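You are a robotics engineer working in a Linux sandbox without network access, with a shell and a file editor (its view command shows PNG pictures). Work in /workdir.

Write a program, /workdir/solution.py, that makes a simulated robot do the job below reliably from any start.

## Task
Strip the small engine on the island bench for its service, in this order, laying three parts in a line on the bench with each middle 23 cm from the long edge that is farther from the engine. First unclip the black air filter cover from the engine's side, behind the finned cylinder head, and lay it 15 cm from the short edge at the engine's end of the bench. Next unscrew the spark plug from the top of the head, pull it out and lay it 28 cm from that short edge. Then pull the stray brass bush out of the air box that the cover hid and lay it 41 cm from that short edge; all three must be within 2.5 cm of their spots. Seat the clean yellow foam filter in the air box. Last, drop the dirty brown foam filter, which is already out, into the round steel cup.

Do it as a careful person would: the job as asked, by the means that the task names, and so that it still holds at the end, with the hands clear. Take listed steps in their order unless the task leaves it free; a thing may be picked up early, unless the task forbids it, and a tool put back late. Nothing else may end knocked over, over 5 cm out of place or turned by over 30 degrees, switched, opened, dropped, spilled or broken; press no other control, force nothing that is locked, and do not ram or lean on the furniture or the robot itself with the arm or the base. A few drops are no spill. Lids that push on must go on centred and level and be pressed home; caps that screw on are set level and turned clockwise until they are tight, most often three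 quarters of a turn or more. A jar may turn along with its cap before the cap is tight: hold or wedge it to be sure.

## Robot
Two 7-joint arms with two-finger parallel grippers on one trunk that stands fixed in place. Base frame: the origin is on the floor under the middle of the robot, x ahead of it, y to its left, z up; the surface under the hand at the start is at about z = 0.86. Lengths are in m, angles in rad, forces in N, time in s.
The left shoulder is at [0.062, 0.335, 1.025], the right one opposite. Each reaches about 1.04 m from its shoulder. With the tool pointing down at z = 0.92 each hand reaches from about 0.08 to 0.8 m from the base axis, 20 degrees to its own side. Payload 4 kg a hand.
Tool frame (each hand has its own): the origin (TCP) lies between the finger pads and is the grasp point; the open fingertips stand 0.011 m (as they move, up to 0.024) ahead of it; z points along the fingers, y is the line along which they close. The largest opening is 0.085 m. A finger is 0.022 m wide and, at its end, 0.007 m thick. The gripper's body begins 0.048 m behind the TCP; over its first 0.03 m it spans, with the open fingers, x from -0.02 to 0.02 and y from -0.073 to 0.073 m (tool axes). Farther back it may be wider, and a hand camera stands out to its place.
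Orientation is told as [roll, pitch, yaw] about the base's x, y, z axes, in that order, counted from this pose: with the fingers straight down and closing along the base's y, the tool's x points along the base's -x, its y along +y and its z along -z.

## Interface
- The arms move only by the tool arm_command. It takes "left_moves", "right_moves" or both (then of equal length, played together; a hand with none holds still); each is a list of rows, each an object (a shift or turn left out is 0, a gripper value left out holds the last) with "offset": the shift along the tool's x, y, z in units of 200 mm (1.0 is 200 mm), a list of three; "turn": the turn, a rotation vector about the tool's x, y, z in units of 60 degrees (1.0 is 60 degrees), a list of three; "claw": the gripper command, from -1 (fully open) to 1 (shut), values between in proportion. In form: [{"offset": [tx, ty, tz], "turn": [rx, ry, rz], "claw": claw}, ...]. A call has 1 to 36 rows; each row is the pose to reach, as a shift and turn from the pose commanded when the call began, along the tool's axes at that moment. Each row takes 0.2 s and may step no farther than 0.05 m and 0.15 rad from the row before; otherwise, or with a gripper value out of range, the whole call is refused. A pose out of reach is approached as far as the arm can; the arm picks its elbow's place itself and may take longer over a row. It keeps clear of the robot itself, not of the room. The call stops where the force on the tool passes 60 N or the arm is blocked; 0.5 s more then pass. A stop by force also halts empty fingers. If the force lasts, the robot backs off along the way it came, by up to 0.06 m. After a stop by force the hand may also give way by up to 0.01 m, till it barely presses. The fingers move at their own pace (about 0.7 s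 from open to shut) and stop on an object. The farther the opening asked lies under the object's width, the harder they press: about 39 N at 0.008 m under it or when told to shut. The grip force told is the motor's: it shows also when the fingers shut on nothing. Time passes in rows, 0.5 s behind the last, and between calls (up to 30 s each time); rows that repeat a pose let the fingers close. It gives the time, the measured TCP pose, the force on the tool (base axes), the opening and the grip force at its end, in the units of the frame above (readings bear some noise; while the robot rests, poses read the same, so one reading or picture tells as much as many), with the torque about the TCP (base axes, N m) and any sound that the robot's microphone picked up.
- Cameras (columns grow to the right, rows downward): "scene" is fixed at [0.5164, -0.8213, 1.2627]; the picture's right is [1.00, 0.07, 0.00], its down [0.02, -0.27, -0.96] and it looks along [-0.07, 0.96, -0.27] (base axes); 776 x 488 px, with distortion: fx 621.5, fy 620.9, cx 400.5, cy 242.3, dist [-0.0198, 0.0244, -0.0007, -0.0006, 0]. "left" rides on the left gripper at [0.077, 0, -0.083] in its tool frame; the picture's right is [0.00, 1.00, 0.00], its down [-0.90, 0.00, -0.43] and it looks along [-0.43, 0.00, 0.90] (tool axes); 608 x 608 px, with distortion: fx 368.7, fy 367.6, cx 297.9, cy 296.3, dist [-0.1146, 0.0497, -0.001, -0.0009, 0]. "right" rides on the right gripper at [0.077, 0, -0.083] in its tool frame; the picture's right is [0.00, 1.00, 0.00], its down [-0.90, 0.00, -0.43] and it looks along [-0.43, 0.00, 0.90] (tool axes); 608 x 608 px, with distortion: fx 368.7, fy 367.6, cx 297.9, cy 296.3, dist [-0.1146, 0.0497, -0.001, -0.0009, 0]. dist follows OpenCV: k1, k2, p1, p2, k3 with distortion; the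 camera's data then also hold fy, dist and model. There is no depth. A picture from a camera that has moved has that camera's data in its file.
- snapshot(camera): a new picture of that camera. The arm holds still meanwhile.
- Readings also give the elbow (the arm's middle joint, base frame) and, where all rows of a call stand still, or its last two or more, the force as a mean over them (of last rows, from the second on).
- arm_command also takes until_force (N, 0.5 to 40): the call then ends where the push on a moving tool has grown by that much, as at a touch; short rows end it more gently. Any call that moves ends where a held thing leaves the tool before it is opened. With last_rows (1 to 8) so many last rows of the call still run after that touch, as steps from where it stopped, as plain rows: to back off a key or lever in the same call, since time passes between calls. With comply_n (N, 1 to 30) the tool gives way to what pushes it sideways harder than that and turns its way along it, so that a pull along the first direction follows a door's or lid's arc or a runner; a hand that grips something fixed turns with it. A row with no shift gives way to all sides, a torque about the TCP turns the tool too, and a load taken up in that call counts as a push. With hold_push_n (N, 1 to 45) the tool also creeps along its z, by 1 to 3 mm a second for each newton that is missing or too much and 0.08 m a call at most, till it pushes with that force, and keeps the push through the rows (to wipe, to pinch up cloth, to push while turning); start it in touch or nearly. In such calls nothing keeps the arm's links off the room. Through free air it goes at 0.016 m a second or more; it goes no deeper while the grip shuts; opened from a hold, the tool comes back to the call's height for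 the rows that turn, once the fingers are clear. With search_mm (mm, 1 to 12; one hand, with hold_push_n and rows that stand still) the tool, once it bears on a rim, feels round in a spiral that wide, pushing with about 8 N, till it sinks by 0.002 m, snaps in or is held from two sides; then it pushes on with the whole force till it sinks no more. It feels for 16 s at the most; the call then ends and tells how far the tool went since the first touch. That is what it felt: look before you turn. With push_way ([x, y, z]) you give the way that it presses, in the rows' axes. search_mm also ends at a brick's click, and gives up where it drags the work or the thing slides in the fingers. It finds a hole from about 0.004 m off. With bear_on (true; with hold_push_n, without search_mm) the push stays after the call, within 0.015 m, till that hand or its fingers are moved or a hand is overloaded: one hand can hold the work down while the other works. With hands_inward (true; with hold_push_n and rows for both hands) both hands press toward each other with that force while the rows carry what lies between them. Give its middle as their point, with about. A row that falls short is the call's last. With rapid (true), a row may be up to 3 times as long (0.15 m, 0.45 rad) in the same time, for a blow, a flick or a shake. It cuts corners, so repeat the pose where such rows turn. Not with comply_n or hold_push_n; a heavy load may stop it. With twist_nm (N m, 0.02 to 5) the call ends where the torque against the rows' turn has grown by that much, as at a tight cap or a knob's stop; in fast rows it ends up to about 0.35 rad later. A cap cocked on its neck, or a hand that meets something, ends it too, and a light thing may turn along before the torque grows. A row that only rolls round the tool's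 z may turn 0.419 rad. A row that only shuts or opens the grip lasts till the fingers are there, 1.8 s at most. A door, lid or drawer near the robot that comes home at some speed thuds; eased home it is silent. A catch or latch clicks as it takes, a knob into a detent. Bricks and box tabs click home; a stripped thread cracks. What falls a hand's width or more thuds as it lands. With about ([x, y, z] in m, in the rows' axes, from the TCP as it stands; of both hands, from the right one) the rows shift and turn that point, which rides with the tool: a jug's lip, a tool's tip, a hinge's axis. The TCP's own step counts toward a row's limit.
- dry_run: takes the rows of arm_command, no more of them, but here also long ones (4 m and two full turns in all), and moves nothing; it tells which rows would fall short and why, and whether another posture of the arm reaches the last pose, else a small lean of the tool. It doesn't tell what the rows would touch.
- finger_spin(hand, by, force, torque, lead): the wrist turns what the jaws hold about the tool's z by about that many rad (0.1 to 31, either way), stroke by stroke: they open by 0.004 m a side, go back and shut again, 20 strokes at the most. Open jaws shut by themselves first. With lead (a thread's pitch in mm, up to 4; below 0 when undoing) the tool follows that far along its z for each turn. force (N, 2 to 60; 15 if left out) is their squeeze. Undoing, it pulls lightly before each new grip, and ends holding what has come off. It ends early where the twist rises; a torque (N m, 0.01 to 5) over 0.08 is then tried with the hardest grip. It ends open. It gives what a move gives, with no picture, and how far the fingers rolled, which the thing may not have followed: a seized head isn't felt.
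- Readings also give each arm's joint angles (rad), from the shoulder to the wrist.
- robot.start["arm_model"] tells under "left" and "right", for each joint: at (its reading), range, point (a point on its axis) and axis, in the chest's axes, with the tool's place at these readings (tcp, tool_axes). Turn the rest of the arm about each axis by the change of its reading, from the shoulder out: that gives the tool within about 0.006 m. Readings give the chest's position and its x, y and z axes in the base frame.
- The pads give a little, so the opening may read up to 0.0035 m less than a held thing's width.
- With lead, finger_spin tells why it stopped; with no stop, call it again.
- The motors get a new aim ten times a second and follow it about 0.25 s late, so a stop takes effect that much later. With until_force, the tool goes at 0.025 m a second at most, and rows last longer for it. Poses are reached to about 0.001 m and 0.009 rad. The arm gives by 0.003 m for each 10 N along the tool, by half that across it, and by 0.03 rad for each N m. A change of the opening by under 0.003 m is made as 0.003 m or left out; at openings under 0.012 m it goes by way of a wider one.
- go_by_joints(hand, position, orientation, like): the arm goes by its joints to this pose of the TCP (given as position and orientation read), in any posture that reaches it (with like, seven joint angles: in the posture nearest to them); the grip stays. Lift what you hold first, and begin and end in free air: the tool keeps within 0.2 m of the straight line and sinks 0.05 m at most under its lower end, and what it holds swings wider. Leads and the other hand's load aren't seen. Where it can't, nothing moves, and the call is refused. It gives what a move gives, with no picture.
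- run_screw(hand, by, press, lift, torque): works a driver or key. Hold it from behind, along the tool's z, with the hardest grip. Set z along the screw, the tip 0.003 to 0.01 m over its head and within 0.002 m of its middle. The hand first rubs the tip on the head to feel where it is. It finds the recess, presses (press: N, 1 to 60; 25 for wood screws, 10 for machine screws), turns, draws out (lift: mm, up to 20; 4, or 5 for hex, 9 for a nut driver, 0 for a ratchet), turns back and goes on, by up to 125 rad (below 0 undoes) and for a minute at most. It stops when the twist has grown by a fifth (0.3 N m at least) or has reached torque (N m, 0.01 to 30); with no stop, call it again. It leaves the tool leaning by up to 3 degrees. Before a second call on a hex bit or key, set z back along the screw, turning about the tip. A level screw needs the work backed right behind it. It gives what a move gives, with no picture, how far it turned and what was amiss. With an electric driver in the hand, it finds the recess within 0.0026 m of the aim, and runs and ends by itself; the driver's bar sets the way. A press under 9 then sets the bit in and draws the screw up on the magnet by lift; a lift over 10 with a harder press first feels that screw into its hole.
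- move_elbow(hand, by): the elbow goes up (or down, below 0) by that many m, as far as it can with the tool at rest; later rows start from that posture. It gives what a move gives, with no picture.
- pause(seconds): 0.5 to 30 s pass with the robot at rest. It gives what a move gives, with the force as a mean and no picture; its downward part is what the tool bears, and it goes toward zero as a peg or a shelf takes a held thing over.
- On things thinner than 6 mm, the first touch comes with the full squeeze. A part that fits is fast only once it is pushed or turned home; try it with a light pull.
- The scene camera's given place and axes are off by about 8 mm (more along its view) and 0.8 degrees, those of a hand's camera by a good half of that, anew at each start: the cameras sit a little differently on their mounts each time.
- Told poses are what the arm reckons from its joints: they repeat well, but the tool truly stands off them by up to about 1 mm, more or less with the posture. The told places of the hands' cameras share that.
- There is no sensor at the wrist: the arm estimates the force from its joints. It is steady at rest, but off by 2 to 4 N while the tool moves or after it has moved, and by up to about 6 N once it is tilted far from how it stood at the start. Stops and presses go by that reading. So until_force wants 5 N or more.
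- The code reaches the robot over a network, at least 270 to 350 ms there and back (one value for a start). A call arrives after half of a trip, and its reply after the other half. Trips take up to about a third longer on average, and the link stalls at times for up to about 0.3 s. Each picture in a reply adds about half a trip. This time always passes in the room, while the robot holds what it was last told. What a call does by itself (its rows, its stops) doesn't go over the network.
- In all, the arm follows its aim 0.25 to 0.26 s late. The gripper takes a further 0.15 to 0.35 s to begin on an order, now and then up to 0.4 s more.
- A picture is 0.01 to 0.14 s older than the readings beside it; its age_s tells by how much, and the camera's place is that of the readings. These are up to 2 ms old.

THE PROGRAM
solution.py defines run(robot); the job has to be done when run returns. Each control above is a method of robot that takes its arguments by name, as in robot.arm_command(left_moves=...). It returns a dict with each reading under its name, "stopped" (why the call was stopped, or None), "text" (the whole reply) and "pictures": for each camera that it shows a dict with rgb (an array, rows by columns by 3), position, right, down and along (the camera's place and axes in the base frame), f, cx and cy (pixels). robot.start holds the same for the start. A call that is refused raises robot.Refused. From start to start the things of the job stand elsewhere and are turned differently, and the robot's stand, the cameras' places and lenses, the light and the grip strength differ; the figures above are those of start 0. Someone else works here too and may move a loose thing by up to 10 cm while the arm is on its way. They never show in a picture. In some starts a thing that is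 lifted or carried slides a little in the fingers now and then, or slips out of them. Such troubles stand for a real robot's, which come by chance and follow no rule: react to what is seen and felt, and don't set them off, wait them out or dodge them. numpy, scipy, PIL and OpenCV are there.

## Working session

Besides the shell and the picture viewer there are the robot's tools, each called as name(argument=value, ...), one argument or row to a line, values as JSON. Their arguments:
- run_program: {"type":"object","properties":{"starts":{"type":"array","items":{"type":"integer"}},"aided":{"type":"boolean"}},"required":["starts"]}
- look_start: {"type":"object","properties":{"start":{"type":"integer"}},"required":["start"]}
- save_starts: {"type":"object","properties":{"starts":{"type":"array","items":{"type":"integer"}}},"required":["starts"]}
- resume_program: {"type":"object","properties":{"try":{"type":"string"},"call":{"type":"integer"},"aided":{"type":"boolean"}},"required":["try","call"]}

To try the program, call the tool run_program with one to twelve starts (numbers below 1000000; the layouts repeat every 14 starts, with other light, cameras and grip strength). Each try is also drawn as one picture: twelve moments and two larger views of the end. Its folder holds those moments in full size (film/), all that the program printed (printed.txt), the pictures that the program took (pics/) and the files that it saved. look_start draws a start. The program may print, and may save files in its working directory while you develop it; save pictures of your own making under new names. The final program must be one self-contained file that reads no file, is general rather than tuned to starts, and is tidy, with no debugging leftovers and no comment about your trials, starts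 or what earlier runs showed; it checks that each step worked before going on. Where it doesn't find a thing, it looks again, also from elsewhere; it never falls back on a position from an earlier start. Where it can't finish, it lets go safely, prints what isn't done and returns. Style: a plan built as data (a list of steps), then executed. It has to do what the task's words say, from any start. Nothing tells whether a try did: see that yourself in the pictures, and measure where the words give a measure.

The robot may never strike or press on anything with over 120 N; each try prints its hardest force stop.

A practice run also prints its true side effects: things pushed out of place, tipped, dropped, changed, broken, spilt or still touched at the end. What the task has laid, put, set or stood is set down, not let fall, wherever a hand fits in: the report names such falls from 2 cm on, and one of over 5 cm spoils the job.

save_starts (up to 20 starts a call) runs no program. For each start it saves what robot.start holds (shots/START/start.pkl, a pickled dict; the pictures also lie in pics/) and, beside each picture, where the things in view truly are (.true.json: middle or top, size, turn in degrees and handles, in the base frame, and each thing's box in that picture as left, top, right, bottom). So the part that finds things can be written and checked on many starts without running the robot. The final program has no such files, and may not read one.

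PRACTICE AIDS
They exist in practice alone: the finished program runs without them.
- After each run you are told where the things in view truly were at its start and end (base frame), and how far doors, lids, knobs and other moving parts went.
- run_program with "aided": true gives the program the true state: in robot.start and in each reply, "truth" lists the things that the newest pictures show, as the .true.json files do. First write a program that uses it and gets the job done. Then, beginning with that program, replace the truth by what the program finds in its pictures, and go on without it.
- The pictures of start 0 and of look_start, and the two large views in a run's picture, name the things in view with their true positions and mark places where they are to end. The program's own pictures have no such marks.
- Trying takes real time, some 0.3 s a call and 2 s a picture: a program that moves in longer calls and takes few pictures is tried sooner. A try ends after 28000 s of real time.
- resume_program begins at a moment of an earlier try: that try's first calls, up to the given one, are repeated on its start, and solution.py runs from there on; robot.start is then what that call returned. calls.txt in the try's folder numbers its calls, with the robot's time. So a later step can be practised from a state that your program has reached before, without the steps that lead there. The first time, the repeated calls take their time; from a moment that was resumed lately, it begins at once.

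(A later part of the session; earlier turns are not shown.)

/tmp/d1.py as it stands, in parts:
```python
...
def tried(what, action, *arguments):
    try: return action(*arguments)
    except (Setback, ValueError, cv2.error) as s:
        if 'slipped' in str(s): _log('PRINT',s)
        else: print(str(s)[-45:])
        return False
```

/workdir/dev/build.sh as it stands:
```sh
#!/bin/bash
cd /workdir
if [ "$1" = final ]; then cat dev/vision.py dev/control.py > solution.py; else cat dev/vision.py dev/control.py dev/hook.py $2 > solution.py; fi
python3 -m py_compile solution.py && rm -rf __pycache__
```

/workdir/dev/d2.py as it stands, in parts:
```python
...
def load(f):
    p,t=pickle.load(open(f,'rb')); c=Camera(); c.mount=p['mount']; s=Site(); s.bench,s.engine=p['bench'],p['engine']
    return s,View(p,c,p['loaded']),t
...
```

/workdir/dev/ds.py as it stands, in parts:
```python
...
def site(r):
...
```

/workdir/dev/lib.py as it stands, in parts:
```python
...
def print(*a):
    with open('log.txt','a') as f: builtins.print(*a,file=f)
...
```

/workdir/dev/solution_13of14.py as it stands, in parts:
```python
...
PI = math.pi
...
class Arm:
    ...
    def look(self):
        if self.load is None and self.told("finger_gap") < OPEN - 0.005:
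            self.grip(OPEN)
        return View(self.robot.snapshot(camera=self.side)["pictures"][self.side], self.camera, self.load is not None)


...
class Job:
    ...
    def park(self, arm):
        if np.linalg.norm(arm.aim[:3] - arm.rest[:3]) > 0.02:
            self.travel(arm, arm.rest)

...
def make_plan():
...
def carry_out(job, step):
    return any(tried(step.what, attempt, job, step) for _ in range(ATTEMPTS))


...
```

run_program(
  starts=[100,101,102,103,104,105,106,107,108,109],
  aided=true,
)

```text
start 100: the program ran to its end; ended at 1151 s after 606 calls; force stops 0; side effects: air cover was dropped, not set down; spare bush20 was dropped, not set down; old plug was dropped, not set down; air filter cover was let fall 21 cm into its place; sooty spark plug was let fall 24 cm into its place; bronze bush was let fall 23 cm into its place; picture: runs/028_start100/film.png
truly, at the start (base frame, m): air filter cover middle [0.63, 0.355, 1.036], turned 0.0 degrees; island bench top top [1.1, 0.12, 0.86], turned 0.0 degrees; sooty spark plug middle [0.52, 0.32, 1.067], turned 0.0 degrees; new foam air filter middle [0.42, 0.1, 0.872]; engine air box top [0.63, 0.355, 0.989], turned 0.0 degrees; dirty foam air filter middle [0.82, -0.15, 0.872]; steel parts cup middle [0.44, -0.175, 0.885], turned 78.0 degrees; front left head bolt middle [0.476, 0.276, 1.051], turned to 150.0 degrees (shut 0.0, open 240.0); back left head bolt middle [0.476, 0.364, 1.051], turned to 240.0 degrees (shut 0.0, open 240.0); front right head bolt middle [0.564, 0.276, 1.051], turned to 150.0 degrees (shut 0.0, open 240.0); engine flywheel middle [0.428, 0.32, 0.937], turned to 0.0 degrees (shut 0.0, open 360.0); back right head bolt middle [0.564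, 0.364, 1.051], turned to 240.0 degrees (shut 0.0, open 240.0); nut bin middle [0.34, 0.22, 0.88], turned 180.0 degrees; hex nut middle [0.34, 0.222, 0.868], turned -160.0 degrees; hex nut middle [0.34, 0.255, 0.868], turned 180.0 degrees; hex nut middle [0.34, 0.189, 0.868], turned -140.0 degrees
truly, at the end (base frame, m): air filter cover middle [0.548, 0.172, 0.883], turned -27.0 degrees; sooty spark plug middle [0.59, 0.225, 0.878], turned 98.0 degrees; bronze bush middle [0.647, 0.288, 0.874], turned 174.0 degrees; new foam air filter middle [0.42, 0.1, 0.872]; engine air box top [0.63, 0.355, 0.989], turned 0.0 degrees; dirty foam air filter middle [0.82, -0.15, 0.872]; steel parts cup middle [0.44, -0.175, 0.885], turned 78.0 degrees; back left head bolt middle [0.476, 0.364, 1.051], turned to 240.0 degrees (shut 0.0, open 240.0); front left head bolt middle [0.476, 0.276, 1.051], turned to 150.0 degrees (shut 0.0, open 240.0); back right head bolt middle [0.564, 0.364, 1.051], turned to 240.0 degrees (shut 0.0, open 240.0); engine flywheel middle [0.428, 0.32, 0.937], turned to 0.0 degrees (shut 0.0, open 360.0); front right head bolt middle [0.564, 0.276, 1.051], turned to 150.0 degrees (shut 0.0, open 240.0); oil filler cap middle [0.608, 0.265, 0.991], turned 0.0 degrees; hex nut middle [0.34, 0.255, 0.868], turned 180.0 degrees; nut bin middle [0.34, 0.22, 0.88], turned 180.0 degrees
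truly, parts that move: front left head bolt turns from 0 (shut) to 240 (open) degrees: 150 at the start, 150 to 150 on the way, 150 at the end; back left head bolt turns from 0 (shut) to 240 (open) degrees: 240 at the start, 240 to 240 on the way, 240 at the end; front right head bolt turns from 0 (shut) to 240 (open) degrees: 150 at the start, 150 to 150 on the way, 150 at the end; engine flywheel turns from 0 (shut) to 360 (open) degrees: 0 at the start, 0 to 0 on the way, 0 at the end; back right head bolt turns from 0 (shut) to 240 (open) degrees: 240 at the start, 240 to 240 on the way, 240 at the end; front left wheel nut turns from 0 (shut) to 240 (open) degrees: 150 at the start, 150 to 150 on the way, 150 at the end; back left wheel nut turns from 0 (shut) to 240 (open) degrees: 240 at the start, 240 to 240 on the way, 240 at the end; front right wheel nut turns from 0 (shut) to 240 (open) degrees: 240 at the start, 240 to 240 on the way, 240 at the end
DROP filter cover 7/22 to [([0.032, -0.144, 0.883], 1)]
the fingers missed the air filter cover
the fingers missed the air filter cover
the fingers missed the air filter cover
the fingers missed the air filter cover
the fingers missed the air filter cover
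FAILED unclip the air fil
DROP spark 4/20 to [([0.071, -0.094, 0.878], 90)]
the fingers missed the spark plug
the fingers missed the spark plug
the fingers missed the spark plug
the fingers missed the spark plug
the fingers missed the spark plug
FAILED unscrew the spark 
DROP bush 3/21 to [([0.128, -0.031, 0.874], 0)]
the bush is not to be seen in the air box
the bush is not to be seen in the air box
the bush is not to be seen in the air box
the bush is not to be seen in the air box
the bush is not to be seen in the air box
FAILED pull out the brass

start 101: the program ran to its end; ended at 558 s after 290 calls; force stops 0; side effects: air cover was dropped, not set down; air filter cover was let fall 7 cm into its place; picture: runs/028_start101/film.png
truly, at the start (base frame, m): air filter cover middle [0.53, 0.305, 1.036], turned 0.0 degrees; island bench top top [1.0, 0.07, 0.86], turned 0.0 degrees; sooty spark plug middle [0.42, 0.27, 1.067], turned 0.0 degrees; new foam air filter middle [0.32, 0.05, 0.872]; engine air box top [0.53, 0.305, 0.989], turned 0.0 degrees; dirty foam air filter middle [0.72, -0.2, 0.872]; steel parts cup middle [0.378, -0.23, 0.885], turned -115.0 degrees; front left head bolt middle [0.376, 0.226, 1.051], turned to 150.0 degrees (shut 0.0, open 240.0); front right head bolt middle [0.464, 0.226, 1.051], turned to 150.0 degrees (shut 0.0, open 240.0); back left head bolt middle [0.376, 0.314, 1.051], turned to 240.0 degrees (shut 0.0, open 240.0); back right head bolt middle [0.464, 0.314, 1.051], turned to 240.0 degrees (shut 0.0, open 240.0); oil filler cap middle [0.508, 0.215, 0.991], turned 0.0 degrees; engine flywheel middle [0.328, 0.27, 0.937], turned to 0.0 degrees (shut 0.0, open 360.0); nut bin middle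 [0.24, 0.17, 0.88], turned 180.0 degrees; hex nut middle [0.24, 0.172, 0.868], turned -160.0 degrees; hex nut middle [0.24, 0.139, 0.868], turned -140.0 degrees
truly, at the end (base frame, m): air filter cover middle [0.546, 0.28, 1.036], turned -13.0 degrees; sooty spark plug middle [0.482, -0.1, 0.87], turned -118.0 degrees; new foam air filter middle [0.32, 0.05, 0.872]; engine air box top [0.53, 0.305, 0.989], turned 0.0 degrees; dirty foam air filter middle [0.72, -0.2, 0.872]; steel parts cup middle [0.378, -0.23, 0.885], turned -115.0 degrees; back left head bolt middle [0.376, 0.314, 1.051], turned to 240.0 degrees (shut 0.0, open 240.0); back right head bolt middle [0.464, 0.314, 1.051], turned to 240.0 degrees (shut 0.0, open 240.0); front left head bolt middle [0.376, 0.226, 1.051], turned to 150.0 degrees (shut 0.0, open 240.0); front right head bolt middle [0.464, 0.226, 1.051], turned to 150.0 degrees (shut 0.0, open 240.0); engine flywheel middle [0.328, 0.27, 0.937], turned to 0.0 degrees (shut 0.0, open 360.0); oil filler cap middle [0.508, 0.215, 0.991], turned 0.0 degrees; hex nut middle [0.24, 0.205, 0.868], turned 180.0 degrees
truly, parts that move: front left head bolt turns from 0 (shut) to 240 (open) degrees: 150 at the start, 150 to 150 on the way, 150 at the end; front right head bolt turns from 0 (shut) to 240 (open) degrees: 150 at the start, 150 to 150 on the way, 150 at the end; back left head bolt turns from 0 (shut) to 240 (open) degrees: 240 at the start, 240 to 240 on the way, 240 at the end; back right head bolt turns from 0 (shut) to 240 (open) degrees: 240 at the start, 240 to 240 on the way, 240 at the end; engine flywheel turns from 0 (shut) to 360 (open) degrees: 0 at the start, 0 to 0 on the way, 0 at the end; front left wheel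 nut turns from 0 (shut) to 240 (open) degrees: 150 at the start, 150 to 150 on the way, 150 at the end; back left wheel nut turns from 0 (shut) to 240 (open) degrees: 240 at the start, 240 to 240 on the way, 240 at the end; front right wheel nut turns from 0 (shut) to 240 (open) degrees: 240 at the start, 240 to 240 on the way, 240 at the end
DROP filter cover 2/22 to [([0.124, 0.011, 1.036], 0)]
something is in the hand's way
something is in the hand's way
something is in the hand's way
something is in the hand's way
something is in the hand's way
FAILED unclip the air fil
DROP spark 5/20 to [([0.092, -0.142, 0.87], 90)]
the bush is not to be seen in the air box
the bush is not to be seen in the air box
the bush is not to be seen in the air box
the bush is not to be seen in the air box
the bush is not to be seen in the air box
the bush is not to be seen in the air box
FAILED pull out the brass

start 102: the program ran to its end; ended at 836 s after 454 calls; force stops 0; side effects: spare bush20 was dropped, not set down; bronze bush was let fall 22 cm into its place; picture: runs/028_start102/film.png
truly, at the start (base frame, m): air filter cover middle [0.53, 0.355, 1.036], turned 0.0 degrees; island bench top top [1.0, 0.12, 0.86], turned 0.0 degrees; sooty spark plug middle [0.42, 0.32, 1.067], turned 0.0 degrees; new foam air filter middle [0.32, 0.1, 0.872]; engine air box top [0.53, 0.355, 0.989], turned 0.0 degrees; dirty foam air filter middle [0.72, -0.15, 0.872]; steel parts cup middle [0.437, -0.22, 0.885], turned 146.0 degrees; front left head bolt middle [0.376, 0.276, 1.051], turned to 150.0 degrees (shut 0.0, open 240.0); front right head bolt middle [0.464, 0.276, 1.051], turned to 150.0 degrees (shut 0.0, open 240.0); back left head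 bolt middle [0.376, 0.364, 1.051], turned to 240.0 degrees (shut 0.0, open 240.0); back right head bolt middle [0.464, 0.364, 1.051], turned to 240.0 degrees (shut 0.0, open 240.0); oil filler cap middle [0.508, 0.265, 0.991], turned 0.0 degrees; engine flywheel middle [0.328, 0.32, 0.937], turned to 0.0 degrees (shut 0.0, open 360.0); nut bin middle [0.24, 0.22, 0.88], turned 180.0 degrees; hex nut middle [0.24, 0.189, 0.868], turned -140.0 degrees; hex nut middle [0.24, 0.222, 0.868], turned -160.0 degrees
truly, at the end (base frame, m): air filter cover middle [0.349, -0.049, 0.876], turned 0.0 degrees; sooty spark plug middle [0.427, 0.297, 1.078], turned -128.0 degrees; bronze bush middle [0.551, 0.332, 0.874], turned 166.0 degrees; new foam air filter middle [0.32, 0.1, 0.872]; engine air box top [0.53, 0.355, 0.989], turned 0.0 degrees; dirty foam air filter middle [0.72, -0.15, 0.872]; steel parts cup middle [0.437, -0.22, 0.885], turned 146.0 degrees; back left head bolt middle [0.376, 0.364, 1.051], turned to 240.0 degrees (shut 0.0, open 240.0); back right head bolt middle [0.464, 0.364, 1.051], turned to 240.0 degrees (shut 0.0, open 240.0); front left head bolt middle [0.376, 0.276, 1.051], turned to 150.0 degrees (shut 0.0, open 240.0); front right head bolt middle [0.464, 0.276, 1.051], turned to 150.0 degrees (shut 0.0, open 240.0); engine flywheel middle [0.328, 0.32, 0.937], turned to 0.0 degrees (shut 0.0, open 360.0); oil filler cap middle [0.508, 0.265, 0.991], turned 0.0 degrees; nut bin middle [0.24, 0.22, 0.88], turned 180.0 degrees
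truly, parts that move: front left head bolt turns from 0 (shut) to 240 (open) degrees: 150 at the start, 150 to 150 on the way, 150 at the end; front right head bolt turns from 0 (shut) to 240 (open) degrees: 150 at the start, 150 to 150 on the way, 150 at the end; back left head bolt turns from 0 (shut) to 240 (open) degrees: 240 at the start, 240 to 240 on the way, 240 at the end; back right head bolt turns from 0 (shut) to 240 (open) degrees: 240 at the start, 240 to 240 on the way, 240 at the end; engine flywheel turns from 0 (shut) to 360 (open) degrees: 0 at the start, 0 to 0 on the way, 0 at the end; front left wheel nut turns from 0 (shut) to 240 (open) degrees: 150 at the start, 150 to 150 on the way, 150 at the end; back left wheel nut turns from 0 (shut) to 240 (open) degrees: 240 at the start, 240 to 240 on the way, 240 at the end; front right wheel nut turns from 0 (shut) to 240 (open) degrees: 240 at the start, 240 to 240 on the way, 240 at the end
DROP filter cover 1/22 to [([0.109, 0.036, 1.037], 0)]
DROP spark 1/20 to [([0.004, -0.022, 1.078], 0)]
the fingers missed the spark plug
the fingers missed the spark plug
the fingers missed the spark plug
the fingers missed the spark plug
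the fingers missed the spark plug
FAILED unscrew the spark 
DROP bush 4/21 to [([0.131, 0.012, 0.874], 0)]
the bush is not to be seen in the air box
the bush is not to be seen in the air box
the bush is not to be seen in the air box
the bush is not to be seen in the air box
the bush is not to be seen in the air box
FAILED pull out the brass

start 103: the program ran to its end; ended at 819 s after 454 calls; force stops 0; side effects: spare bush20 was dropped, not set down; air cover was dropped, not set down; old plug was dropped, not set down; bronze bush was let fall 23 cm into its place; picture: runs/028_start103/film.png
truly, at the start (base frame, m): air filter cover middle [0.63, 0.355, 1.036], turned 0.0 degrees; island bench top top [1.1, 0.12, 0.86], turned 0.0 degrees; sooty spark plug middle [0.52, 0.32, 1.067], turned 0.0 degrees; new foam air filter middle [0.42, 0.1, 0.872]; engine air box top [0.63, 0.355, 0.989], turned 0.0 degrees; dirty foam air filter middle [0.82, -0.15, 0.872]; steel parts cup middle [0.447, -0.206, 0.885], turned -162.0 degrees; back left head bolt middle [0.476, 0.364, 1.051], turned to 240.0 degrees (shut 0.0, open 240.0); back right head bolt middle [0.564, 0.364, 1.051], turned to 240.0 degrees (shut 0.0, open 240.0); front left head bolt middle [0.476, 0.276, 1.051], turned to 150.0 degrees (shut 0.0, open 240.0)
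truly, at the end (base frame, m): air filter cover middle [0.523, -0.161, 0.877], turned -66.0 degrees; sooty spark plug middle [0.578, -0.047, 0.87], turned 175.0 degrees; bronze bush middle [0.652, 0.246, 0.874], turned 172.0 degrees; new foam air filter middle [0.42, 0.1, 0.872]; engine air box top [0.63, 0.355, 0.989], turned 0.0 degrees; dirty foam air filter middle [0.82, -0.15, 0.872]; steel parts cup middle [0.447, -0.206, 0.885], turned -162.0 degrees; back left head bolt middle [0.476, 0.364, 1.051], turned to 240.0 degrees (shut 0.0, open 240.0); front left head bolt middle [0.476, 0.276, 1.051], turned to 150.0 degrees (shut 0.0, open 240.0); back right head bolt middle [0.564, 0.364, 1.051], turned to 240.0 degrees (shut 0.0, open 240.0); engine flywheel middle [0.428, 0.32, 0.937], turned to 0.0 degrees (shut 0.0, open 360.0); front right head bolt middle [0.564, 0.276, 1.051], turned to 150.0 degrees (shut 0.0, open 240.0); oil filler cap middle [0.608, 0.265, 0.991], turned 0.0 degrees; hex nut middle [0.34, 0.255, 0.868], turned -180.0 degrees; nut bin middle [0.34, 0.22, 0.88], turned -180.0 degrees; hex nut middle [0.34, 0.222, 0.868], turned -160.0 degrees
truly, parts that move: back left head bolt turns from 0 (shut) to 240 (open) degrees: 240 at the start, 240 to 240 on the way, 240 at the end; back right head bolt turns from 0 (shut) to 240 (open) degrees: 240 at the start, 240 to 240 on the way, 240 at the end; front left head bolt turns from 0 (shut) to 240 (open) degrees: 150 at the start, 150 to 150 on the way, 150 at the end; engine flywheel turns from 0 (shut) to 360 (open) degrees: 0 at the start, 0 to 0 on the way, 0 at the end; front right head bolt turns from 0 (shut) to 240 (open) degrees: 150 at the start, 150 to 150 on the way, 150 at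 the end; front left wheel nut turns from 0 (shut) to 240 (open) degrees: 150 at the start, 150 to 150 on the way, 150 at the end; back left wheel nut turns from 0 (shut) to 240 (open) degrees: 240 at the start, 240 to 240 on the way, 240 at the end; front right wheel nut turns from 0 (shut) to 240 (open) degrees: 240 at the start, 240 to 240 on the way, 240 at the end
DROP filter cover 6/22 to [([0.002, -0.482, 0.877], 150)]
the fingers missed the air filter cover
the fingers missed the air filter cover
the fingers missed the air filter cover
the fingers missed the air filter cover
the fingers missed the air filter cover
FAILED unclip the air fil
DROP spark 4/20 to [([-0.046, -0.129, 0.873], 81)]
DROP bush 4/21 to [([0.132, -0.074, 0.874], 0)]
the bush is not to be seen in the air box
the bush is not to be seen in the air box
the bush is not to be seen in the air box
the bush is not to be seen in the air box
the bush is not to be seen in the air box
FAILED pull out the brass

start 104: the program ran to its end; ended at 343 s after 174 calls; force stops 3, the hardest at 60 N; side effects: spare bush20 was dropped, not set down; old plug was dropped, not set down; picture: runs/028_start104/film.png
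truly, at the start (base frame, m): air filter cover middle [0.53, 0.305, 1.036], turned 0.0 degrees; island bench top top [1.0, 0.07, 0.86], turned 0.0 degrees; sooty spark plug middle [0.42, 0.27, 1.067], turned 0.0 degrees; new foam air filter middle [0.32, 0.05, 0.872]; engine air box top [0.53, 0.305, 0.989], turned 0.0 degrees; dirty foam air filter middle [0.72, -0.2, 0.872]; steel parts cup middle [0.571, -0.218, 0.885], turned 96.0 degrees; back left head bolt middle [0.376, 0.314, 1.051], turned to 240.0 degrees (shut 0.0, open 240.0); front left head bolt middle [0.376, 0.226, 1.051], turned to 150.0 degrees (shut 0.0, open 240.0); front right head bolt middle [0.464, 0.226, 1.051], turned to 150.0 degrees (shut 0.0, open 240.0); back right head bolt middle [0.464, 0.314, 1.051], turned to 240.0 degrees (shut 0.0, open 240.0); oil filler cap middle [0.508, 0.215, 0.991], turned 0.0 degrees
truly, at the end (base frame, m): air filter cover middle [0.352, -0.099, 0.876], turned 0.0 degrees; sooty spark plug middle [0.284, 0.227, 0.87], turned 174.0 degrees; bronze bush middle [0.612, -0.101, 0.866], turned 167.0 degrees; new foam air filter middle [0.32, 0.05, 0.872]; engine air box top [0.53, 0.305, 0.989], turned 0.0 degrees; dirty foam air filter middle [0.72, -0.2, 0.872]; steel parts cup middle [0.571, -0.218, 0.885], turned 96.0 degrees; back left head bolt middle [0.376, 0.314, 1.051], turned to 240.0 degrees (shut 0.0, open 240.0); back right head bolt middle [0.464, 0.314, 1.051], turned to 240.0 degrees (shut 0.0, open 240.0); front left head bolt middle [0.376, 0.226, 1.051], turned to 150.0 degrees (shut 0.0, open 240.0); front right head bolt middle [0.464, 0.226, 1.051], turned to 150.0 degrees (shut 0.0, open 240.0); engine flywheel middle [0.328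, 0.27, 0.937], turned to 14.1 degrees (shut 0.0, open 360.0); oil filler cap middle [0.508, 0.215, 0.991], turned 0.0 degrees; hex nut middle [0.237, 0.205, 0.868], turned -178.0 degrees
truly, parts that move: back left head bolt turns from 0 (shut) to 240 (open) degrees: 240 at the start, 240 to 240 on the way, 240 at the end; front left head bolt turns from 0 (shut) to 240 (open) degrees: 150 at the start, 150 to 150 on the way, 150 at the end; front right head bolt turns from 0 (shut) to 240 (open) degrees: 150 at the start, 150 to 150 on the way, 150 at the end; back right head bolt turns from 0 (shut) to 240 (open) degrees: 240 at the start, 240 to 240 on the way, 240 at the end; engine flywheel turns from 0 (shut) to 360 (open) degrees: 0 at the start, 0 to 14.1 on the way, 14.1 at the end; front left wheel nut turns from 0 (shut) to 240 (open) degrees: 150 at the start, 150 to 150 on the way, 150 at the end; back left wheel nut turns from 0 (shut) to 240 (open) degrees: 240 at the start, 240 to 240 on the way, 240 at the end; front right wheel nut turns from 0 (shut) to 240 (open) degrees: 240 at the start, 240 to 240 on the way, 240 at the end
DROP filter cover 0/22 to [([0.111, 0.032, 1.036], 0)]
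DROP spark 3/20 to [([-0.136, -0.043, 0.87], 90)]
); the commanded pose is now the measured one
); the commanded pose is now the measured one
the left arm did not arrive: out of reach
the left arm did not arrive: out of reach
); the commanded pose is now the measured one
FAILED unscrew the spark 
DROP bush 6/21 to [([0.147, -0.137, 0.866], 0)]

start 105: the program ran to its end; ended at 499 s after 259 calls; force stops 0; side effects: none; picture: runs/028_start105/film.png
truly, at the start (base frame, m): air filter cover middle [0.53, 0.355, 1.036], turned 0.0 degrees; island bench top top [1.0, 0.12, 0.86], turned 0.0 degrees; sooty spark plug middle [0.42, 0.32, 1.067], turned 0.0 degrees; new foam air filter middle [0.32, 0.1, 0.872]; engine air box top [0.53, 0.355, 0.989], turned 0.0 degrees; dirty foam air filter middle [0.72, -0.15, 0.872]; steel parts cup middle [0.537, -0.198, 0.885], turned -5.0 degrees; front left head bolt middle [0.376, 0.276, 1.051], turned to 150.0 degrees (shut 0.0, open 240.0); front right head bolt middle [0.464, 0.276, 1.051], turned to 150.0 degrees (shut 0.0, open 240.0); back left head bolt middle [0.376, 0.364, 1.051], turned to 240.0 degrees (shut 0.0, open 240.0); back right head bolt middle [0.464, 0.364, 1.051], turned to 240.0 degrees (shut 0.0, open 240.0); oil filler cap middle [0.508, 0.265, 0.991], turned 0.0 degrees; engine flywheel middle [0.328, 0.32, 0.937], turned to 0.0 degrees (shut 0.0, open 360.0); nut bin middle [0.24, 0.22, 0.88], turned -180.0 degrees; hex nut middle [0.24, 0.189, 0.868], turned -140.0 degrees; hex nut middle [0.24, 0.222, 0.868], turned -160.0 degrees
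truly, at the end (base frame, m): air filter cover middle [0.349, -0.048, 0.876], turned 164.0 degrees; sooty spark plug middle [0.483, -0.048, 0.87], turned -50.0 degrees; bronze bush middle [0.611, -0.049, 0.866], turned 158.0 degrees; new foam air filter middle [0.32, 0.1, 0.872]; engine air box top [0.53, 0.355, 0.989], turned 0.0 degrees; dirty foam air filter middle [0.72, -0.15, 0.872]; steel parts cup middle [0.537, -0.198, 0.885], turned -5.0 degrees; back left head bolt middle [0.376, 0.364, 1.051], turned to 240.0 degrees (shut 0.0, open 240.0); back right head bolt middle [0.464, 0.364, 1.051], turned to 240.0 degrees (shut 0.0, open 240.0); front left head bolt middle [0.376, 0.276, 1.051], turned to 150.0 degrees (shut 0.0, open 240.0); front right head bolt middle [0.464, 0.276, 1.051], turned to 150.0 degrees (shut 0.0, open 240.0); engine flywheel middle [0.328, 0.32, 0.937], turned to 0.0 degrees (shut 0.0, open 360.0); oil filler cap middle [0.508, 0.265, 0.991], turned 0.0 degrees; hex nut middle [0.24, 0.255, 0.868], turned -180.0 degrees; nut bin middle [0.24, 0.22, 0.88], turned -180.0 degrees
truly, parts that move: front left head bolt turns from 0 (shut) to 240 (open) degrees: 150 at the start, 150 to 150 on the way, 150 at the end; front right head bolt turns from 0 (shut) to 240 (open) degrees: 150 at the start, 150 to 150 on the way, 150 at the end; back left head bolt turns from 0 (shut) to 240 (open) degrees: 240 at the start, 240 to 240 on the way, 240 at the end; back right head bolt turns from 0 (shut) to 240 (open) degrees: 240 at the start, 240 to 240 on the way, 240 at the end; engine flywheel turns from 0 (shut) to 360 (open) degrees: 0 at the start, 0 to 0 on the way, 0 at the end; front left wheel nut turns from 0 (shut) to 240 (open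) degrees: 150 at the start, 150 to 150 on the way, 150 at the end; back left wheel nut turns from 0 (shut) to 240 (open) degrees: 240 at the start, 240 to 240 on the way, 240 at the end; front right wheel nut turns from 0 (shut) to 240 (open) degrees: 240 at the start, 240 to 240 on the way, 240 at the end
DROP filter cover 6/22 to [([0.003, -0.379, 0.876], 0)]
DROP spark 1/20 to [([0.19, 0.091, 0.87], 90)]
DROP bush 1/21 to [([0.114, 0.044, 0.995], 0)]
the bush lies too near to the air box's wall

start 106: the program ran to its end; ended at 581 s after 310 calls; force stops 0; side effects: spare bush20 was dropped, not set down; bronze bush was let fall 22 cm into its place; picture: runs/028_start106/film.png
truly, at the start (base frame, m): air filter cover middle [0.53, 0.305, 1.036], turned 0.0 degrees; island bench top top [1.0, 0.07, 0.86], turned 0.0 degrees; sooty spark plug middle [0.42, 0.27, 1.067], turned 0.0 degrees; new foam air filter middle [0.32, 0.05, 0.872]; engine air box top [0.53, 0.305, 0.989], turned 0.0 degrees; dirty foam air filter middle [0.72, -0.2, 0.872]; steel parts cup middle [0.396, -0.255, 0.885], turned 103.0 degrees; back left head bolt middle [0.376, 0.314, 1.051], turned to 240.0 degrees (shut 0.0, open 240.0); front left head bolt middle [0.376, 0.226, 1.051], turned to 150.0 degrees (shut 0.0, open 240.0); front right head bolt middle [0.464, 0.226, 1.051], turned to 150.0 degrees (shut 0.0, open 240.0); back right head bolt middle [0.464, 0.314, 1.051], turned to 240.0 degrees (shut 0.0, open 240.0); oil filler cap middle [0.508, 0.215, 0.991], turned 0.0 degrees
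truly, at the end (base frame, m): air filter cover middle [0.349, -0.101, 0.876], turned 0.0 degrees; sooty spark plug middle [0.482, -0.103, 0.87], turned -168.0 degrees; bronze bush middle [0.547, 0.234, 0.874], turned 175.0 degrees; new foam air filter middle [0.32, 0.05, 0.872]; engine air box top [0.53, 0.305, 0.989], turned 0.0 degrees; dirty foam air filter middle [0.72, -0.2, 0.872]; steel parts cup middle [0.396, -0.255, 0.885], turned 103.0 degrees; back left head bolt middle [0.376, 0.314, 1.051], turned to 240.0 degrees (shut 0.0, open 240.0); back right head bolt middle [0.464, 0.314, 1.051], turned to 240.0 degrees (shut 0.0, open 240.0); front left head bolt middle [0.376, 0.226, 1.051], turned to 150.0 degrees (shut 0.0, open 240.0); front right head bolt middle [0.464, 0.226, 1.051], turned to 150.0 degrees (shut 0.0, open 240.0); engine flywheel middle [0.328, 0.27, 0.937], turned to 0.0 degrees (shut 0.0, open 360.0); oil filler cap middle [0.508, 0.215, 0.991], turned 0.0 degrees
truly, parts that move: back left head bolt turns from 0 (shut) to 240 (open) degrees: 240 at the start, 240 to 240 on the way, 240 at the end; front left head bolt turns from 0 (shut) to 240 (open) degrees: 150 at the start, 150 to 150 on the way, 150 at the end; front right head bolt turns from 0 (shut) to 240 (open) degrees: 150 at the start, 150 to 150 on the way, 150 at the end; back right head bolt turns from 0 (shut) to 240 (open) degrees: 240 at the start, 240 to 240 on the way, 240 at the end; engine flywheel turns from 0 (shut) to 360 (open) degrees: 0 at the start, 0 to 0 on the way, 0 at the end; front left wheel nut turns from 0 (shut) to 240 (open) degrees: 150 at the start, 150 to 150 on the way, 150 at the end; back left wheel nut turns from 0 (shut) to 240 (open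) degrees: 240 at the start, 240 to 240 on the way, 240 at the end; front right wheel nut turns from 0 (shut) to 240 (open) degrees: 240 at the start, 240 to 240 on the way, 240 at the end
DROP filter cover 1/22 to [([0.108, 0.034, 1.036], 0)]
DROP spark 4/20 to [([-0.004, -0.19, 0.87], 90)]
DROP bush 3/21 to [([0.127, -0.036, 0.874], 0)]
the bush is not to be seen in the air box
the bush is not to be seen in the air box
the bush is not to be seen in the air box
the bush is not to be seen in the air box
the bush is not to be seen in the air box
FAILED pull out the brass

start 107: the program ran to its end; ended at 630 s after 337 calls; force stops 0; side effects: air cover was dropped, not set down; old plug was dropped, not set down; spare bush20 was dropped, not set down; air filter cover was let fall 15 cm into its place; picture: runs/028_start107/film.png
truly, at the start (base frame, m): air filter cover middle [0.58, 0.405, 1.036], turned 0.0 degrees; island bench top top [1.05, 0.17, 0.86], turned 0.0 degrees; sooty spark plug middle [0.47, 0.37, 1.067], turned 0.0 degrees; new foam air filter middle [0.37, 0.15, 0.872]; engine air box top [0.58, 0.405, 0.989], turned 0.0 degrees; dirty foam air filter middle [0.77, -0.1, 0.872]; steel parts cup middle [0.619, -0.176, 0.885], turned -81.0 degrees; back left head bolt middle [0.426, 0.414, 1.051], turned to 240.0 degrees (shut 0.0, open 240.0); back right head bolt middle [0.514, 0.414, 1.051], turned to 240.0 degrees (shut 0.0, open 240.0); front left head bolt middle [0.426, 0.326, 1.051], turned to 150.0 degrees (shut 0.0, open 240.0); engine flywheel middle [0.378, 0.37, 0.937], turned to 0.0 degrees (shut 0.0, open 360.0)
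truly, at the end (base frame, m): air filter cover middle [0.629, 0.307, 0.884], turned 90.0 degrees; sooty spark plug middle [0.534, 0.001, 0.87], turned -159.0 degrees; bronze bush middle [0.663, 0.0, 0.866], turned 122.0 degrees; new foam air filter middle [0.37, 0.15, 0.872]; engine air box top [0.58, 0.405, 0.989], turned 0.0 degrees; dirty foam air filter middle [0.77, -0.1, 0.872]; steel parts cup middle [0.619, -0.176, 0.885], turned -81.0 degrees; back left head bolt middle [0.426, 0.414, 1.051], turned to 240.0 degrees (shut 0.0, open 240.0); front left head bolt middle [0.426, 0.326, 1.051], turned to 150.0 degrees (shut 0.0, open 240.0); back right head bolt middle [0.514, 0.414, 1.051], turned to 240.0 degrees (shut 0.0, open 240.0); front right head bolt middle [0.514, 0.326, 1.051], turned to 150.0 degrees (shut 0.0, open 240.0); engine flywheel middle [0.378, 0.37, 0.937], turned to 0.0 degrees (shut 0.0, open 360.0); oil filler cap middle [0.558, 0.315, 0.991], turned 0.0 degrees; hex nut middle [0.29, 0.305, 0.868], turned 180.0 degrees; nut bin middle [0.29, 0.27, 0.88], turned 180.0 degrees; hex nut middle [0.29, 0.272, 0.868], turned -160.0 degrees
truly, parts that move: back left head bolt turns from 0 (shut) to 240 (open) degrees: 240 at the start, 240 to 240 on the way, 240 at the end; back right head bolt turns from 0 (shut) to 240 (open) degrees: 240 at the start, 240 to 240 on the way, 240 at the end; front left head bolt turns from 0 (shut) to 240 (open) degrees: 150 at the start, 150 to 150 on the way, 150 at the end; engine flywheel turns from 0 (shut) to 360 (open) degrees: 0 at the start, 0 to 0 on the way, 0 at the end; front right head bolt turns from 0 (shut) to 240 (open) degrees: 150 at the start, 150 to 150 on the way, 150 at the end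; front left wheel nut turns from 0 (shut) to 240 (open) degrees: 150 at the start, 150 to 150 on the way, 150 at the end; back left wheel nut turns from 0 (shut) to 240 (open) degrees: 240 at the start, 240 to 240 on the way, 240 at the end; front right wheel nut turns from 0 (shut) to 240 (open) degrees: 240 at the start, 240 to 240 on the way, 240 at the end
DROP filter cover 3/22 to [([0.158, -0.063, 0.884], 0)]
the fingers missed the air filter cover
the fingers missed the air filter cover
the fingers missed the air filter cover
the fingers missed the air filter cover
the fingers missed the air filter cover
FAILED unclip the air fil
DROP spark 4/20 to [([-0.02, -0.128, 0.872], 82)]
DROP bush 2/21 to [([0.114, 0.016, 0.995], 0)]

start 108: the program ran to its end; ended at 326 s after 167 calls; force stops 0; side effects: old plug was dropped, not set down; spare bush20 was dropped, not set down; picture: runs/028_start108/film.png
truly, at the start (base frame, m): air filter cover middle [0.53, 0.355, 1.036], turned 0.0 degrees; island bench top top [1.0, 0.12, 0.86], turned 0.0 degrees; sooty spark plug middle [0.42, 0.32, 1.067], turned 0.0 degrees; new foam air filter middle [0.32, 0.1, 0.872]; engine air box top [0.53, 0.355, 0.989], turned 0.0 degrees; dirty foam air filter middle [0.72, -0.15, 0.872]; steel parts cup middle [0.335, -0.174, 0.885], turned -125.0 degrees; front left head bolt middle [0.376, 0.276, 1.051], turned to 150.0 degrees (shut 0.0, open 240.0); front right head bolt middle [0.464, 0.276, 1.051], turned to 150.0 degrees (shut 0.0, open 240.0); back left head bolt middle [0.376, 0.364, 1.051], turned to 240.0 degrees (shut 0.0, open 240.0); back right head bolt middle [0.464, 0.364, 1.051], turned to 240.0 degrees (shut 0.0, open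 240.0); oil filler cap middle [0.508, 0.265, 0.991], turned 0.0 degrees; engine flywheel middle [0.328, 0.32, 0.937], turned to 0.0 degrees (shut 0.0, open 360.0); nut bin middle [0.24, 0.22, 0.88], turned 180.0 degrees; hex nut middle [0.24, 0.189, 0.868], turned -140.0 degrees; hex nut middle [0.24, 0.222, 0.868], turned -160.0 degrees
truly, at the end (base frame, m): air filter cover middle [0.343, -0.051, 0.876], turned 0.0 degrees; sooty spark plug middle [0.479, -0.055, 0.87], turned 95.0 degrees; bronze bush middle [0.61, -0.055, 0.873], turned -88.0 degrees; new foam air filter middle [0.312, 0.099, 0.872]; engine air box top [0.53, 0.355, 0.989], turned 0.0 degrees; dirty foam air filter middle [0.72, -0.15, 0.872]; steel parts cup middle [0.335, -0.174, 0.885], turned -125.0 degrees; back left head bolt middle [0.376, 0.364, 1.051], turned to 240.0 degrees (shut 0.0, open 240.0); back right head bolt middle [0.464, 0.364, 1.051], turned to 240.0 degrees (shut 0.0, open 240.0); front left head bolt middle [0.376, 0.276, 1.051], turned to 150.0 degrees (shut 0.0, open 240.0); front right head bolt middle [0.464, 0.276, 1.051], turned to 150.0 degrees (shut 0.0, open 240.0); engine flywheel middle [0.328, 0.32, 0.937], turned to 0.0 degrees (shut 0.0, open 360.0); oil filler cap middle [0.508, 0.265, 0.991], turned 0.0 degrees; hex nut middle [0.24, 0.255, 0.868], turned 180.0 degrees; nut bin middle [0.24, 0.22, 0.88], turned 180.0 degrees
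truly, parts that move: front left head bolt turns from 0 (shut) to 240 (open) degrees: 150 at the start, 150 to 150 on the way, 150 at the end; front right head bolt turns from 0 (shut) to 240 (open) degrees: 150 at the start, 150 to 150 on the way, 150 at the end; back left head bolt turns from 0 (shut) to 240 (open) degrees: 240 at the start, 240 to 240 on the way, 240 at the end; back right head bolt turns from 0 (shut) to 240 (open) degrees: 240 at the start, 240 to 240 on the way, 240 at the end; engine flywheel turns from 0 (shut) to 360 (open) degrees: 0 at the start, 0 to 0 on the way, 0 at the end; front left wheel nut turns from 0 (shut) to 240 (open) degrees: 150 at the start, 150 to 150 on the way, 150 at the end; back left wheel nut turns from 0 (shut) to 240 (open) degrees: 240 at the start, 240 to 240 on the way, 240 at the end; front right wheel nut turns from 0 (shut) to 240 (open) degrees: 240 at the start, 240 to 240 on the way, 240 at the end
DROP filter cover 2/22 to [([0.108, 0.032, 1.038], 23)]
DROP spark 5/20 to [([-0.044, -0.223, 0.875], 73)]
DROP bush 2/21 to [([0.175, -0.193, 0.873], 89)]

start 109: the program ran to its end; ended at 572 s after 310 calls; force stops 0; side effects: spare bush20 was dropped, not set down; bronze bush was let fall 23 cm into its place; picture: runs/028_start109/film.png
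truly, at the start (base frame, m): air filter cover middle [0.58, 0.355, 1.036], turned 0.0 degrees; island bench top top [1.05, 0.12, 0.86], turned 0.0 degrees; sooty spark plug middle [0.47, 0.32, 1.067], turned 0.0 degrees; new foam air filter middle [0.37, 0.1, 0.872]; engine air box top [0.58, 0.355, 0.989], turned 0.0 degrees; dirty foam air filter middle [0.77, -0.15, 0.872]; steel parts cup middle [0.337, -0.17, 0.885], turned -11.0 degrees; back left head bolt middle [0.426, 0.364, 1.051], turned to 240.0 degrees (shut 0.0, open 240.0); back right head bolt middle [0.514, 0.364, 1.051], turned to 240.0 degrees (shut 0.0, open 240.0); front left head bolt middle [0.426, 0.276, 1.051], turned to 150.0 degrees (shut 0.0, open 240.0); front right head bolt middle [0.514, 0.276, 1.051], turned to 150.0 degrees (shut 0.0, open 240.0); engine flywheel middle [0.378, 0.32, 0.937], turned to 0.0 degrees (shut 0.0, open 360.0)
truly, at the end (base frame, m): air filter cover middle [0.4, -0.048, 0.876], turned 0.0 degrees; island bench top top [1.05, 0.12, 0.86], turned 0.0 degrees; sooty spark plug middle [0.53, -0.05, 0.87], turned 19.0 degrees; bronze bush middle [0.599, 0.262, 0.874], turned 172.0 degrees; new foam air filter middle [0.37, 0.1, 0.872]; engine air box top [0.58, 0.355, 0.989], turned 0.0 degrees; dirty foam air filter middle [0.77, -0.15, 0.872]; steel parts cup middle [0.337, -0.17, 0.885], turned -11.0 degrees; back left head bolt middle [0.426, 0.364, 1.051], turned to 240.0 degrees (shut 0.0, open 240.0); back right head bolt middle [0.514, 0.364, 1.051], turned to 240.0 degrees (shut 0.0, open 240.0); front left head bolt middle [0.426, 0.276, 1.051], turned to 150.0 degrees (shut 0.0, open 240.0); front right head bolt middle [0.514, 0.276,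 1.051], turned to 150.0 degrees (shut 0.0, open 240.0); engine flywheel middle [0.378, 0.32, 0.937], turned to 0.0 degrees (shut 0.0, open 360.0); oil filler cap middle [0.558, 0.265, 0.991], turned 0.0 degrees; hex nut middle [0.29, 0.255, 0.868], turned 180.0 degrees; nut bin middle [0.29, 0.22, 0.88], turned 180.0 degrees
truly, parts that move: back left head bolt turns from 0 (shut) to 240 (open) degrees: 240 at the start, 240 to 240 on the way, 240 at the end; back right head bolt turns from 0 (shut) to 240 (open) degrees: 240 at the start, 240 to 240 on the way, 240 at the end; front left head bolt turns from 0 (shut) to 240 (open) degrees: 150 at the start, 150 to 150 on the way, 150 at the end; front right head bolt turns from 0 (shut) to 240 (open) degrees: 150 at the start, 150 to 150 on the way, 150 at the end; engine flywheel turns from 0 (shut) to 360 (open) degrees: 0 at the start, 0 to 0 on the way, 0 at the end; front left wheel nut turns from 0 (shut) to 240 (open) degrees: 150 at the start, 150 to 150 on the way, 150 at the end; back left wheel nut turns from 0 (shut) to 240 (open) degrees: 240 at the start, 240 to 240 on the way, 240 at the end; front right wheel nut turns from 0 (shut) to 240 (open) degrees: 240 at the start, 240 to 240 on the way, 240 at the end
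DROP filter cover 0/22 to [([0.108, 0.035, 1.037], 0)]
DROP spark 4/20 to [([0.01, -0.201, 0.87], 90)]
DROP bush 4/21 to [([0.128, -0.058, 0.874], 0)]
the bush is not to be seen in the air box
the bush is not to be seen in the air box
the bush is not to be seen in the air box
the bush is not to be seen in the air box
the bush is not to be seen in the air box
FAILED pull out the brass
```

```bash
cd /workdir; python3 - <<'E'
import pickle,glob,numpy as np
seen={}
for f in sorted(glob.glob('runs/028_start10[05]/*.pkl')):
    p,t=pickle.load(open(f,'rb'))
    if p['engine'] is None: continue
    for x in t or []:
        if x['name'] not in seen and 'centre' in x:
            seen[x['name']]=1
            print(x['name'],np.round(np.subtract(x['centre'],[*p['engine'][:2],0.86]),3),x.get('size'),x.get('foot_top_z'),x.get('handles'))
s=pickle.load(open('shots/0/start.pkl','rb'))
print([j['range'] for j in s['arm_model']['left']['joints']] if 'joints' in s['arm_model']['left'] else s['arm_model']['left']['range'])
E
ls runs/028_start100/*.pkl | head -30 | xargs -n1 basename | tr '\n' ' '; cat dev/lib.py | head -30
```

```text
air filter cover [ 0.032 -0.144  0.023] [0.086, 0.082, 0.032] [0.867, 0.9] None
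sooty spark plug [0.002 0.001 0.207] [0.024, 0.021, 0.065] [1.035, 1.1] None
new foam air filter [-0.098 -0.219  0.012] None None None
dirty foam air filter [ 0.302 -0.469  0.012] None None None
steel parts cup [-0.078 -0.494  0.025] [0.1, 0.1, 0.05] [0.86, 0.91] None
front left head bolt [-0.042 -0.043  0.191] None None None
front right head bolt [ 0.046 -0.043  0.191] None None None
back left head bolt [-0.042  0.045  0.191] None None None
oil filler cap [ 0.09  -0.054  0.131] [0.038, 0.038, 0.026] [0.978, 1.004] None
back right head bolt [0.046 0.045 0.191] None None None
engine flywheel [-0.09   0.001  0.077] None None [[0.399, 0.32, 0.978]]
nut bin [-0.178 -0.099  0.02 ] [0.072, 0.12, 0.04] [0.86, 0.9] None
hex nut [-0.178 -0.13   0.008] [0.022, 0.019, 0.01] [0.863, 0.873] None
bronze bush [0.112 0.036 0.135] [0.026, 0.025, 0.012] [0.989, 1.001] None
combination wrench [ 0.161 -0.174  0.005] [0.225, 0.034, 0.01] [0.86, 0.87] None
front left wheel nut [0.323 0.022 0.07 ] None None None
grease gun [ 0.437 -0.103  0.024] [0.31, 0.056, 0.048] [0.856, 0.911] None
grease gun lever [ 0.387 -0.157  0.016] None None [[0.85, 0.149, 0.874]]
hex bar with a burr [ 0.412 -0.309  0.005] [0.18, 0.011, 0.01] [0.86, 0.87] None
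long rusty bolt [ 0.416 -0.254  0.008] [0.108, 0.022, 0.019] [0.856, 0.88] None
short rusty bolt [ 0.415 -0.219  0.008] [0.078, 0.022, 0.019] [0.856, 0.88] None
back left wheel nut [0.323 0.1   0.07 ] None None None
front right wheel nut [0.401 0.022 0.07 ] None None None
back right wheel nut [0.399 0.098 0.07 ] None None None
[[-3.05433, 3.05433], [-2.19911, 2.19911], [-3.05433, 3.05433], [0.03491, 2.53073], [-3.05433, 3.05433], [-2.04204, 2.04204], [-3.05433, 3.05433]]
001_r.pkl 006_r.pkl 008_r.pkl 011_l.pkl 013_l.pkl 015_l.pkl 018_l.pkl 020_l.pkl 034_l.pkl 036_l.pkl 038_l.pkl 040_l.pkl 042_l.pkl 044_l.pkl 046_l.pkl 048_l.pkl 050_l.pkl 052_l.pkl 054_l.pkl 056_l.pkl 058_l.pkl 069_l.pkl 071_l.pkl 073_l.pkl 075_l.pkl 077_l.pkl 079_l.pkl 081_l.pkl 083_l.pkl 085_l.pkl import math, json, pickle
import numpy as np, cv2
from scipy.spatial.transform import Rotation as Rot
import builtins
def print(*a):
    with open('log.txt','a') as f: builtins.print(*a,file=f)
DOWN=np.diag([-1.,1.,-1.]); PI=math.pi
SH={'left':np.array([0.062,0.335,1.025]),'right':np.array([0.062,-0.335,1.025])}
def rz(a): return Rot.from_rotvec([0,0,a]).as_matrix()
def ori(b,tilt=0.,spin=0.):
    return np.array([math.sin(b)*tilt,-math.cos(b)*tilt,b+PI+spin])
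def mat(o): return Rot.from_rotvec([o[0],o[1],0]).as_matrix()@rz(o[2])@DOWN
def bearing(h,p): return math.atan2(p[1]-SH[h][1],p[0]-SH[h][0])
class Bot:
    def __init__(s,robot):
        s.r=robot; s.last=robot.start; s.T={x['name']:x for x in robot.start.get('truth',[])}
    def pose(s,h):
        p=np.array(s.last[h+'_position']); R=Rot.from_euler('xyz',s.last[h+'_orientation']).as_matrix()@DOWN
        ax=np.cross([0,0,-1.],R[:,2]); n=np.linalg.norm(ax)
        v=ax/max(n,1e-9)*math.atan2(n,-R[2,2])
        M=Rot.from_rotvec(-v).as_matrix()@R@DOWN
        yaw=math.atan2(M[1,0],M[0,0])
        g=PI+bearing(h,p)+s.last[h+'_joint angles'][6]*(-1 if h=='left' else 1)
        yaw+=2*PI*round((g-yaw)/(2*PI))
        return p,np.array([v[0],v[1],yaw])
    def call(s,name,**k):
        o=getattr(s.r,name)(**k)
        if 'left_position' in o: s.last=o
        return o
    def show(s,h,tag=''):
```

```bash
cd /workdir; cat > /tmp/v.py <<'E'
def _run(robot):
    job, plan = Job(robot), make_plan()
    carry_out(job,plan[0]); a=job.left; e=job.site.engine
    def P(x,y,z,lx,ly,h): return np.array([e[0]+x,e[1]+y,z,lx,ly,h])
    for p in [P(0.0,-0.02,1.27,0,-0.3,0),P(0.2,0.0,1.13,0,-0.1,0.0),P(0.02,-0.28,1.03,0.6,0,-PI/2+0.01),P(-0.16,-0.15,1.10,0,0,-2.2),P(0.05,0.2,1.15,0,-0.2,PI/2),P(0.2,-0.2,1.03,0.3,0,-1.0)]:
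        tried('x',job.travel,a,p); a.look()
    job.park(a)
E
dev/build.sh dev /tmp/v.py
```

```text
(no output)
```

run_program(
  starts=[102],
)

```text
start 102: the program ran to its end; ended at 88 s after 36 calls; force stops 0; side effects: none; picture: runs/029_start102/film.png
truly, at the start (base frame, m): air filter cover middle [0.53, 0.355, 1.036], turned 0.0 degrees; island bench top top [1.0, 0.12, 0.86], turned 0.0 degrees; sooty spark plug middle [0.42, 0.32, 1.067], turned 0.0 degrees; new foam air filter middle [0.32, 0.1, 0.872]; engine air box top [0.53, 0.355, 0.989], turned 0.0 degrees; dirty foam air filter middle [0.72, -0.15, 0.872]; steel parts cup middle [0.437, -0.22, 0.885], turned 146.0 degrees; front left head bolt middle [0.376, 0.276, 1.051], turned to 150.0 degrees (shut 0.0, open 240.0); front right head bolt middle [0.464, 0.276, 1.051], turned to 150.0 degrees (shut 0.0, open 240.0); back left head bolt middle [0.376, 0.364, 1.051], turned to 240.0 degrees (shut 0.0, open 240.0); back right head bolt middle [0.464, 0.364, 1.051], turned to 240.0 degrees (shut 0.0, open 240.0); oil filler cap middle [0.508, 0.265, 0.991], turned 0.0 degrees; engine flywheel middle [0.328, 0.32, 0.937], turned to 0.0 degrees (shut 0.0, open 360.0); nut bin middle [0.24, 0.22, 0.88], turned 180.0 degrees; hex nut middle [0.24, 0.189, 0.868], turned -140.0 degrees; hex nut middle [0.24, 0.222, 0.868], turned -160.0 degrees
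truly, at the end (base frame, m): air filter cover middle [0.53, 0.355, 1.036], turned 0.0 degrees; sooty spark plug middle [0.42, 0.32, 1.067], turned 0.0 degrees; new foam air filter middle [0.32, 0.1, 0.872]; engine air box top [0.53, 0.355, 0.989], turned 0.0 degrees; dirty foam air filter middle [0.72, -0.15, 0.872]; steel parts cup middle [0.437, -0.22, 0.885], turned 146.0 degrees; back left head bolt middle [0.376, 0.364, 1.051], turned to 240.0 degrees (shut 0.0, open 240.0); back right head bolt middle [0.464, 0.364, 1.051], turned to 240.0 degrees (shut 0.0, open 240.0); front left head bolt middle [0.376, 0.276, 1.051], turned to 150.0 degrees (shut 0.0, open 240.0); front right head bolt middle [0.464, 0.276, 1.051], turned to 150.0 degrees (shut 0.0, open 240.0); engine flywheel middle [0.328, 0.32, 0.937], turned to 0.0 degrees (shut 0.0, open 360.0); oil filler cap middle [0.508, 0.265, 0.991], turned 0.0 degrees; nut bin middle [0.24, 0.22, 0.88], turned 180.0 degrees
truly, parts that move: front left head bolt turns from 0 (shut) to 240 (open) degrees: 150 at the start, 150 to 150 on the way, 150 at the end; front right head bolt turns from 0 (shut) to 240 (open) degrees: 150 at the start, 150 to 150 on the way, 150 at the end; back left head bolt turns from 0 (shut) to 240 (open) degrees: 240 at the start, 240 to 240 on the way, 240 at the end; back right head bolt turns from 0 (shut) to 240 (open) degrees: 240 at the start, 240 to 240 on the way, 240 at the end; engine flywheel turns from 0 (shut) to 360 (open) degrees: 0 at the start, 0 to 0 on the way, 0 at the end; front left wheel nut turns from 0 (shut) to 240 (open) degrees: 150 at the start, 150 to 150 on the way, 150 at the end; back left wheel nut turns from 0 (shut) to 240 (open) degrees: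 240 at the start, 240 to 240 on the way, 240 at the end; front right wheel nut turns from 0 (shut) to 240 (open) degrees: 240 at the start, 240 to 240 on the way, 240 at the end
```

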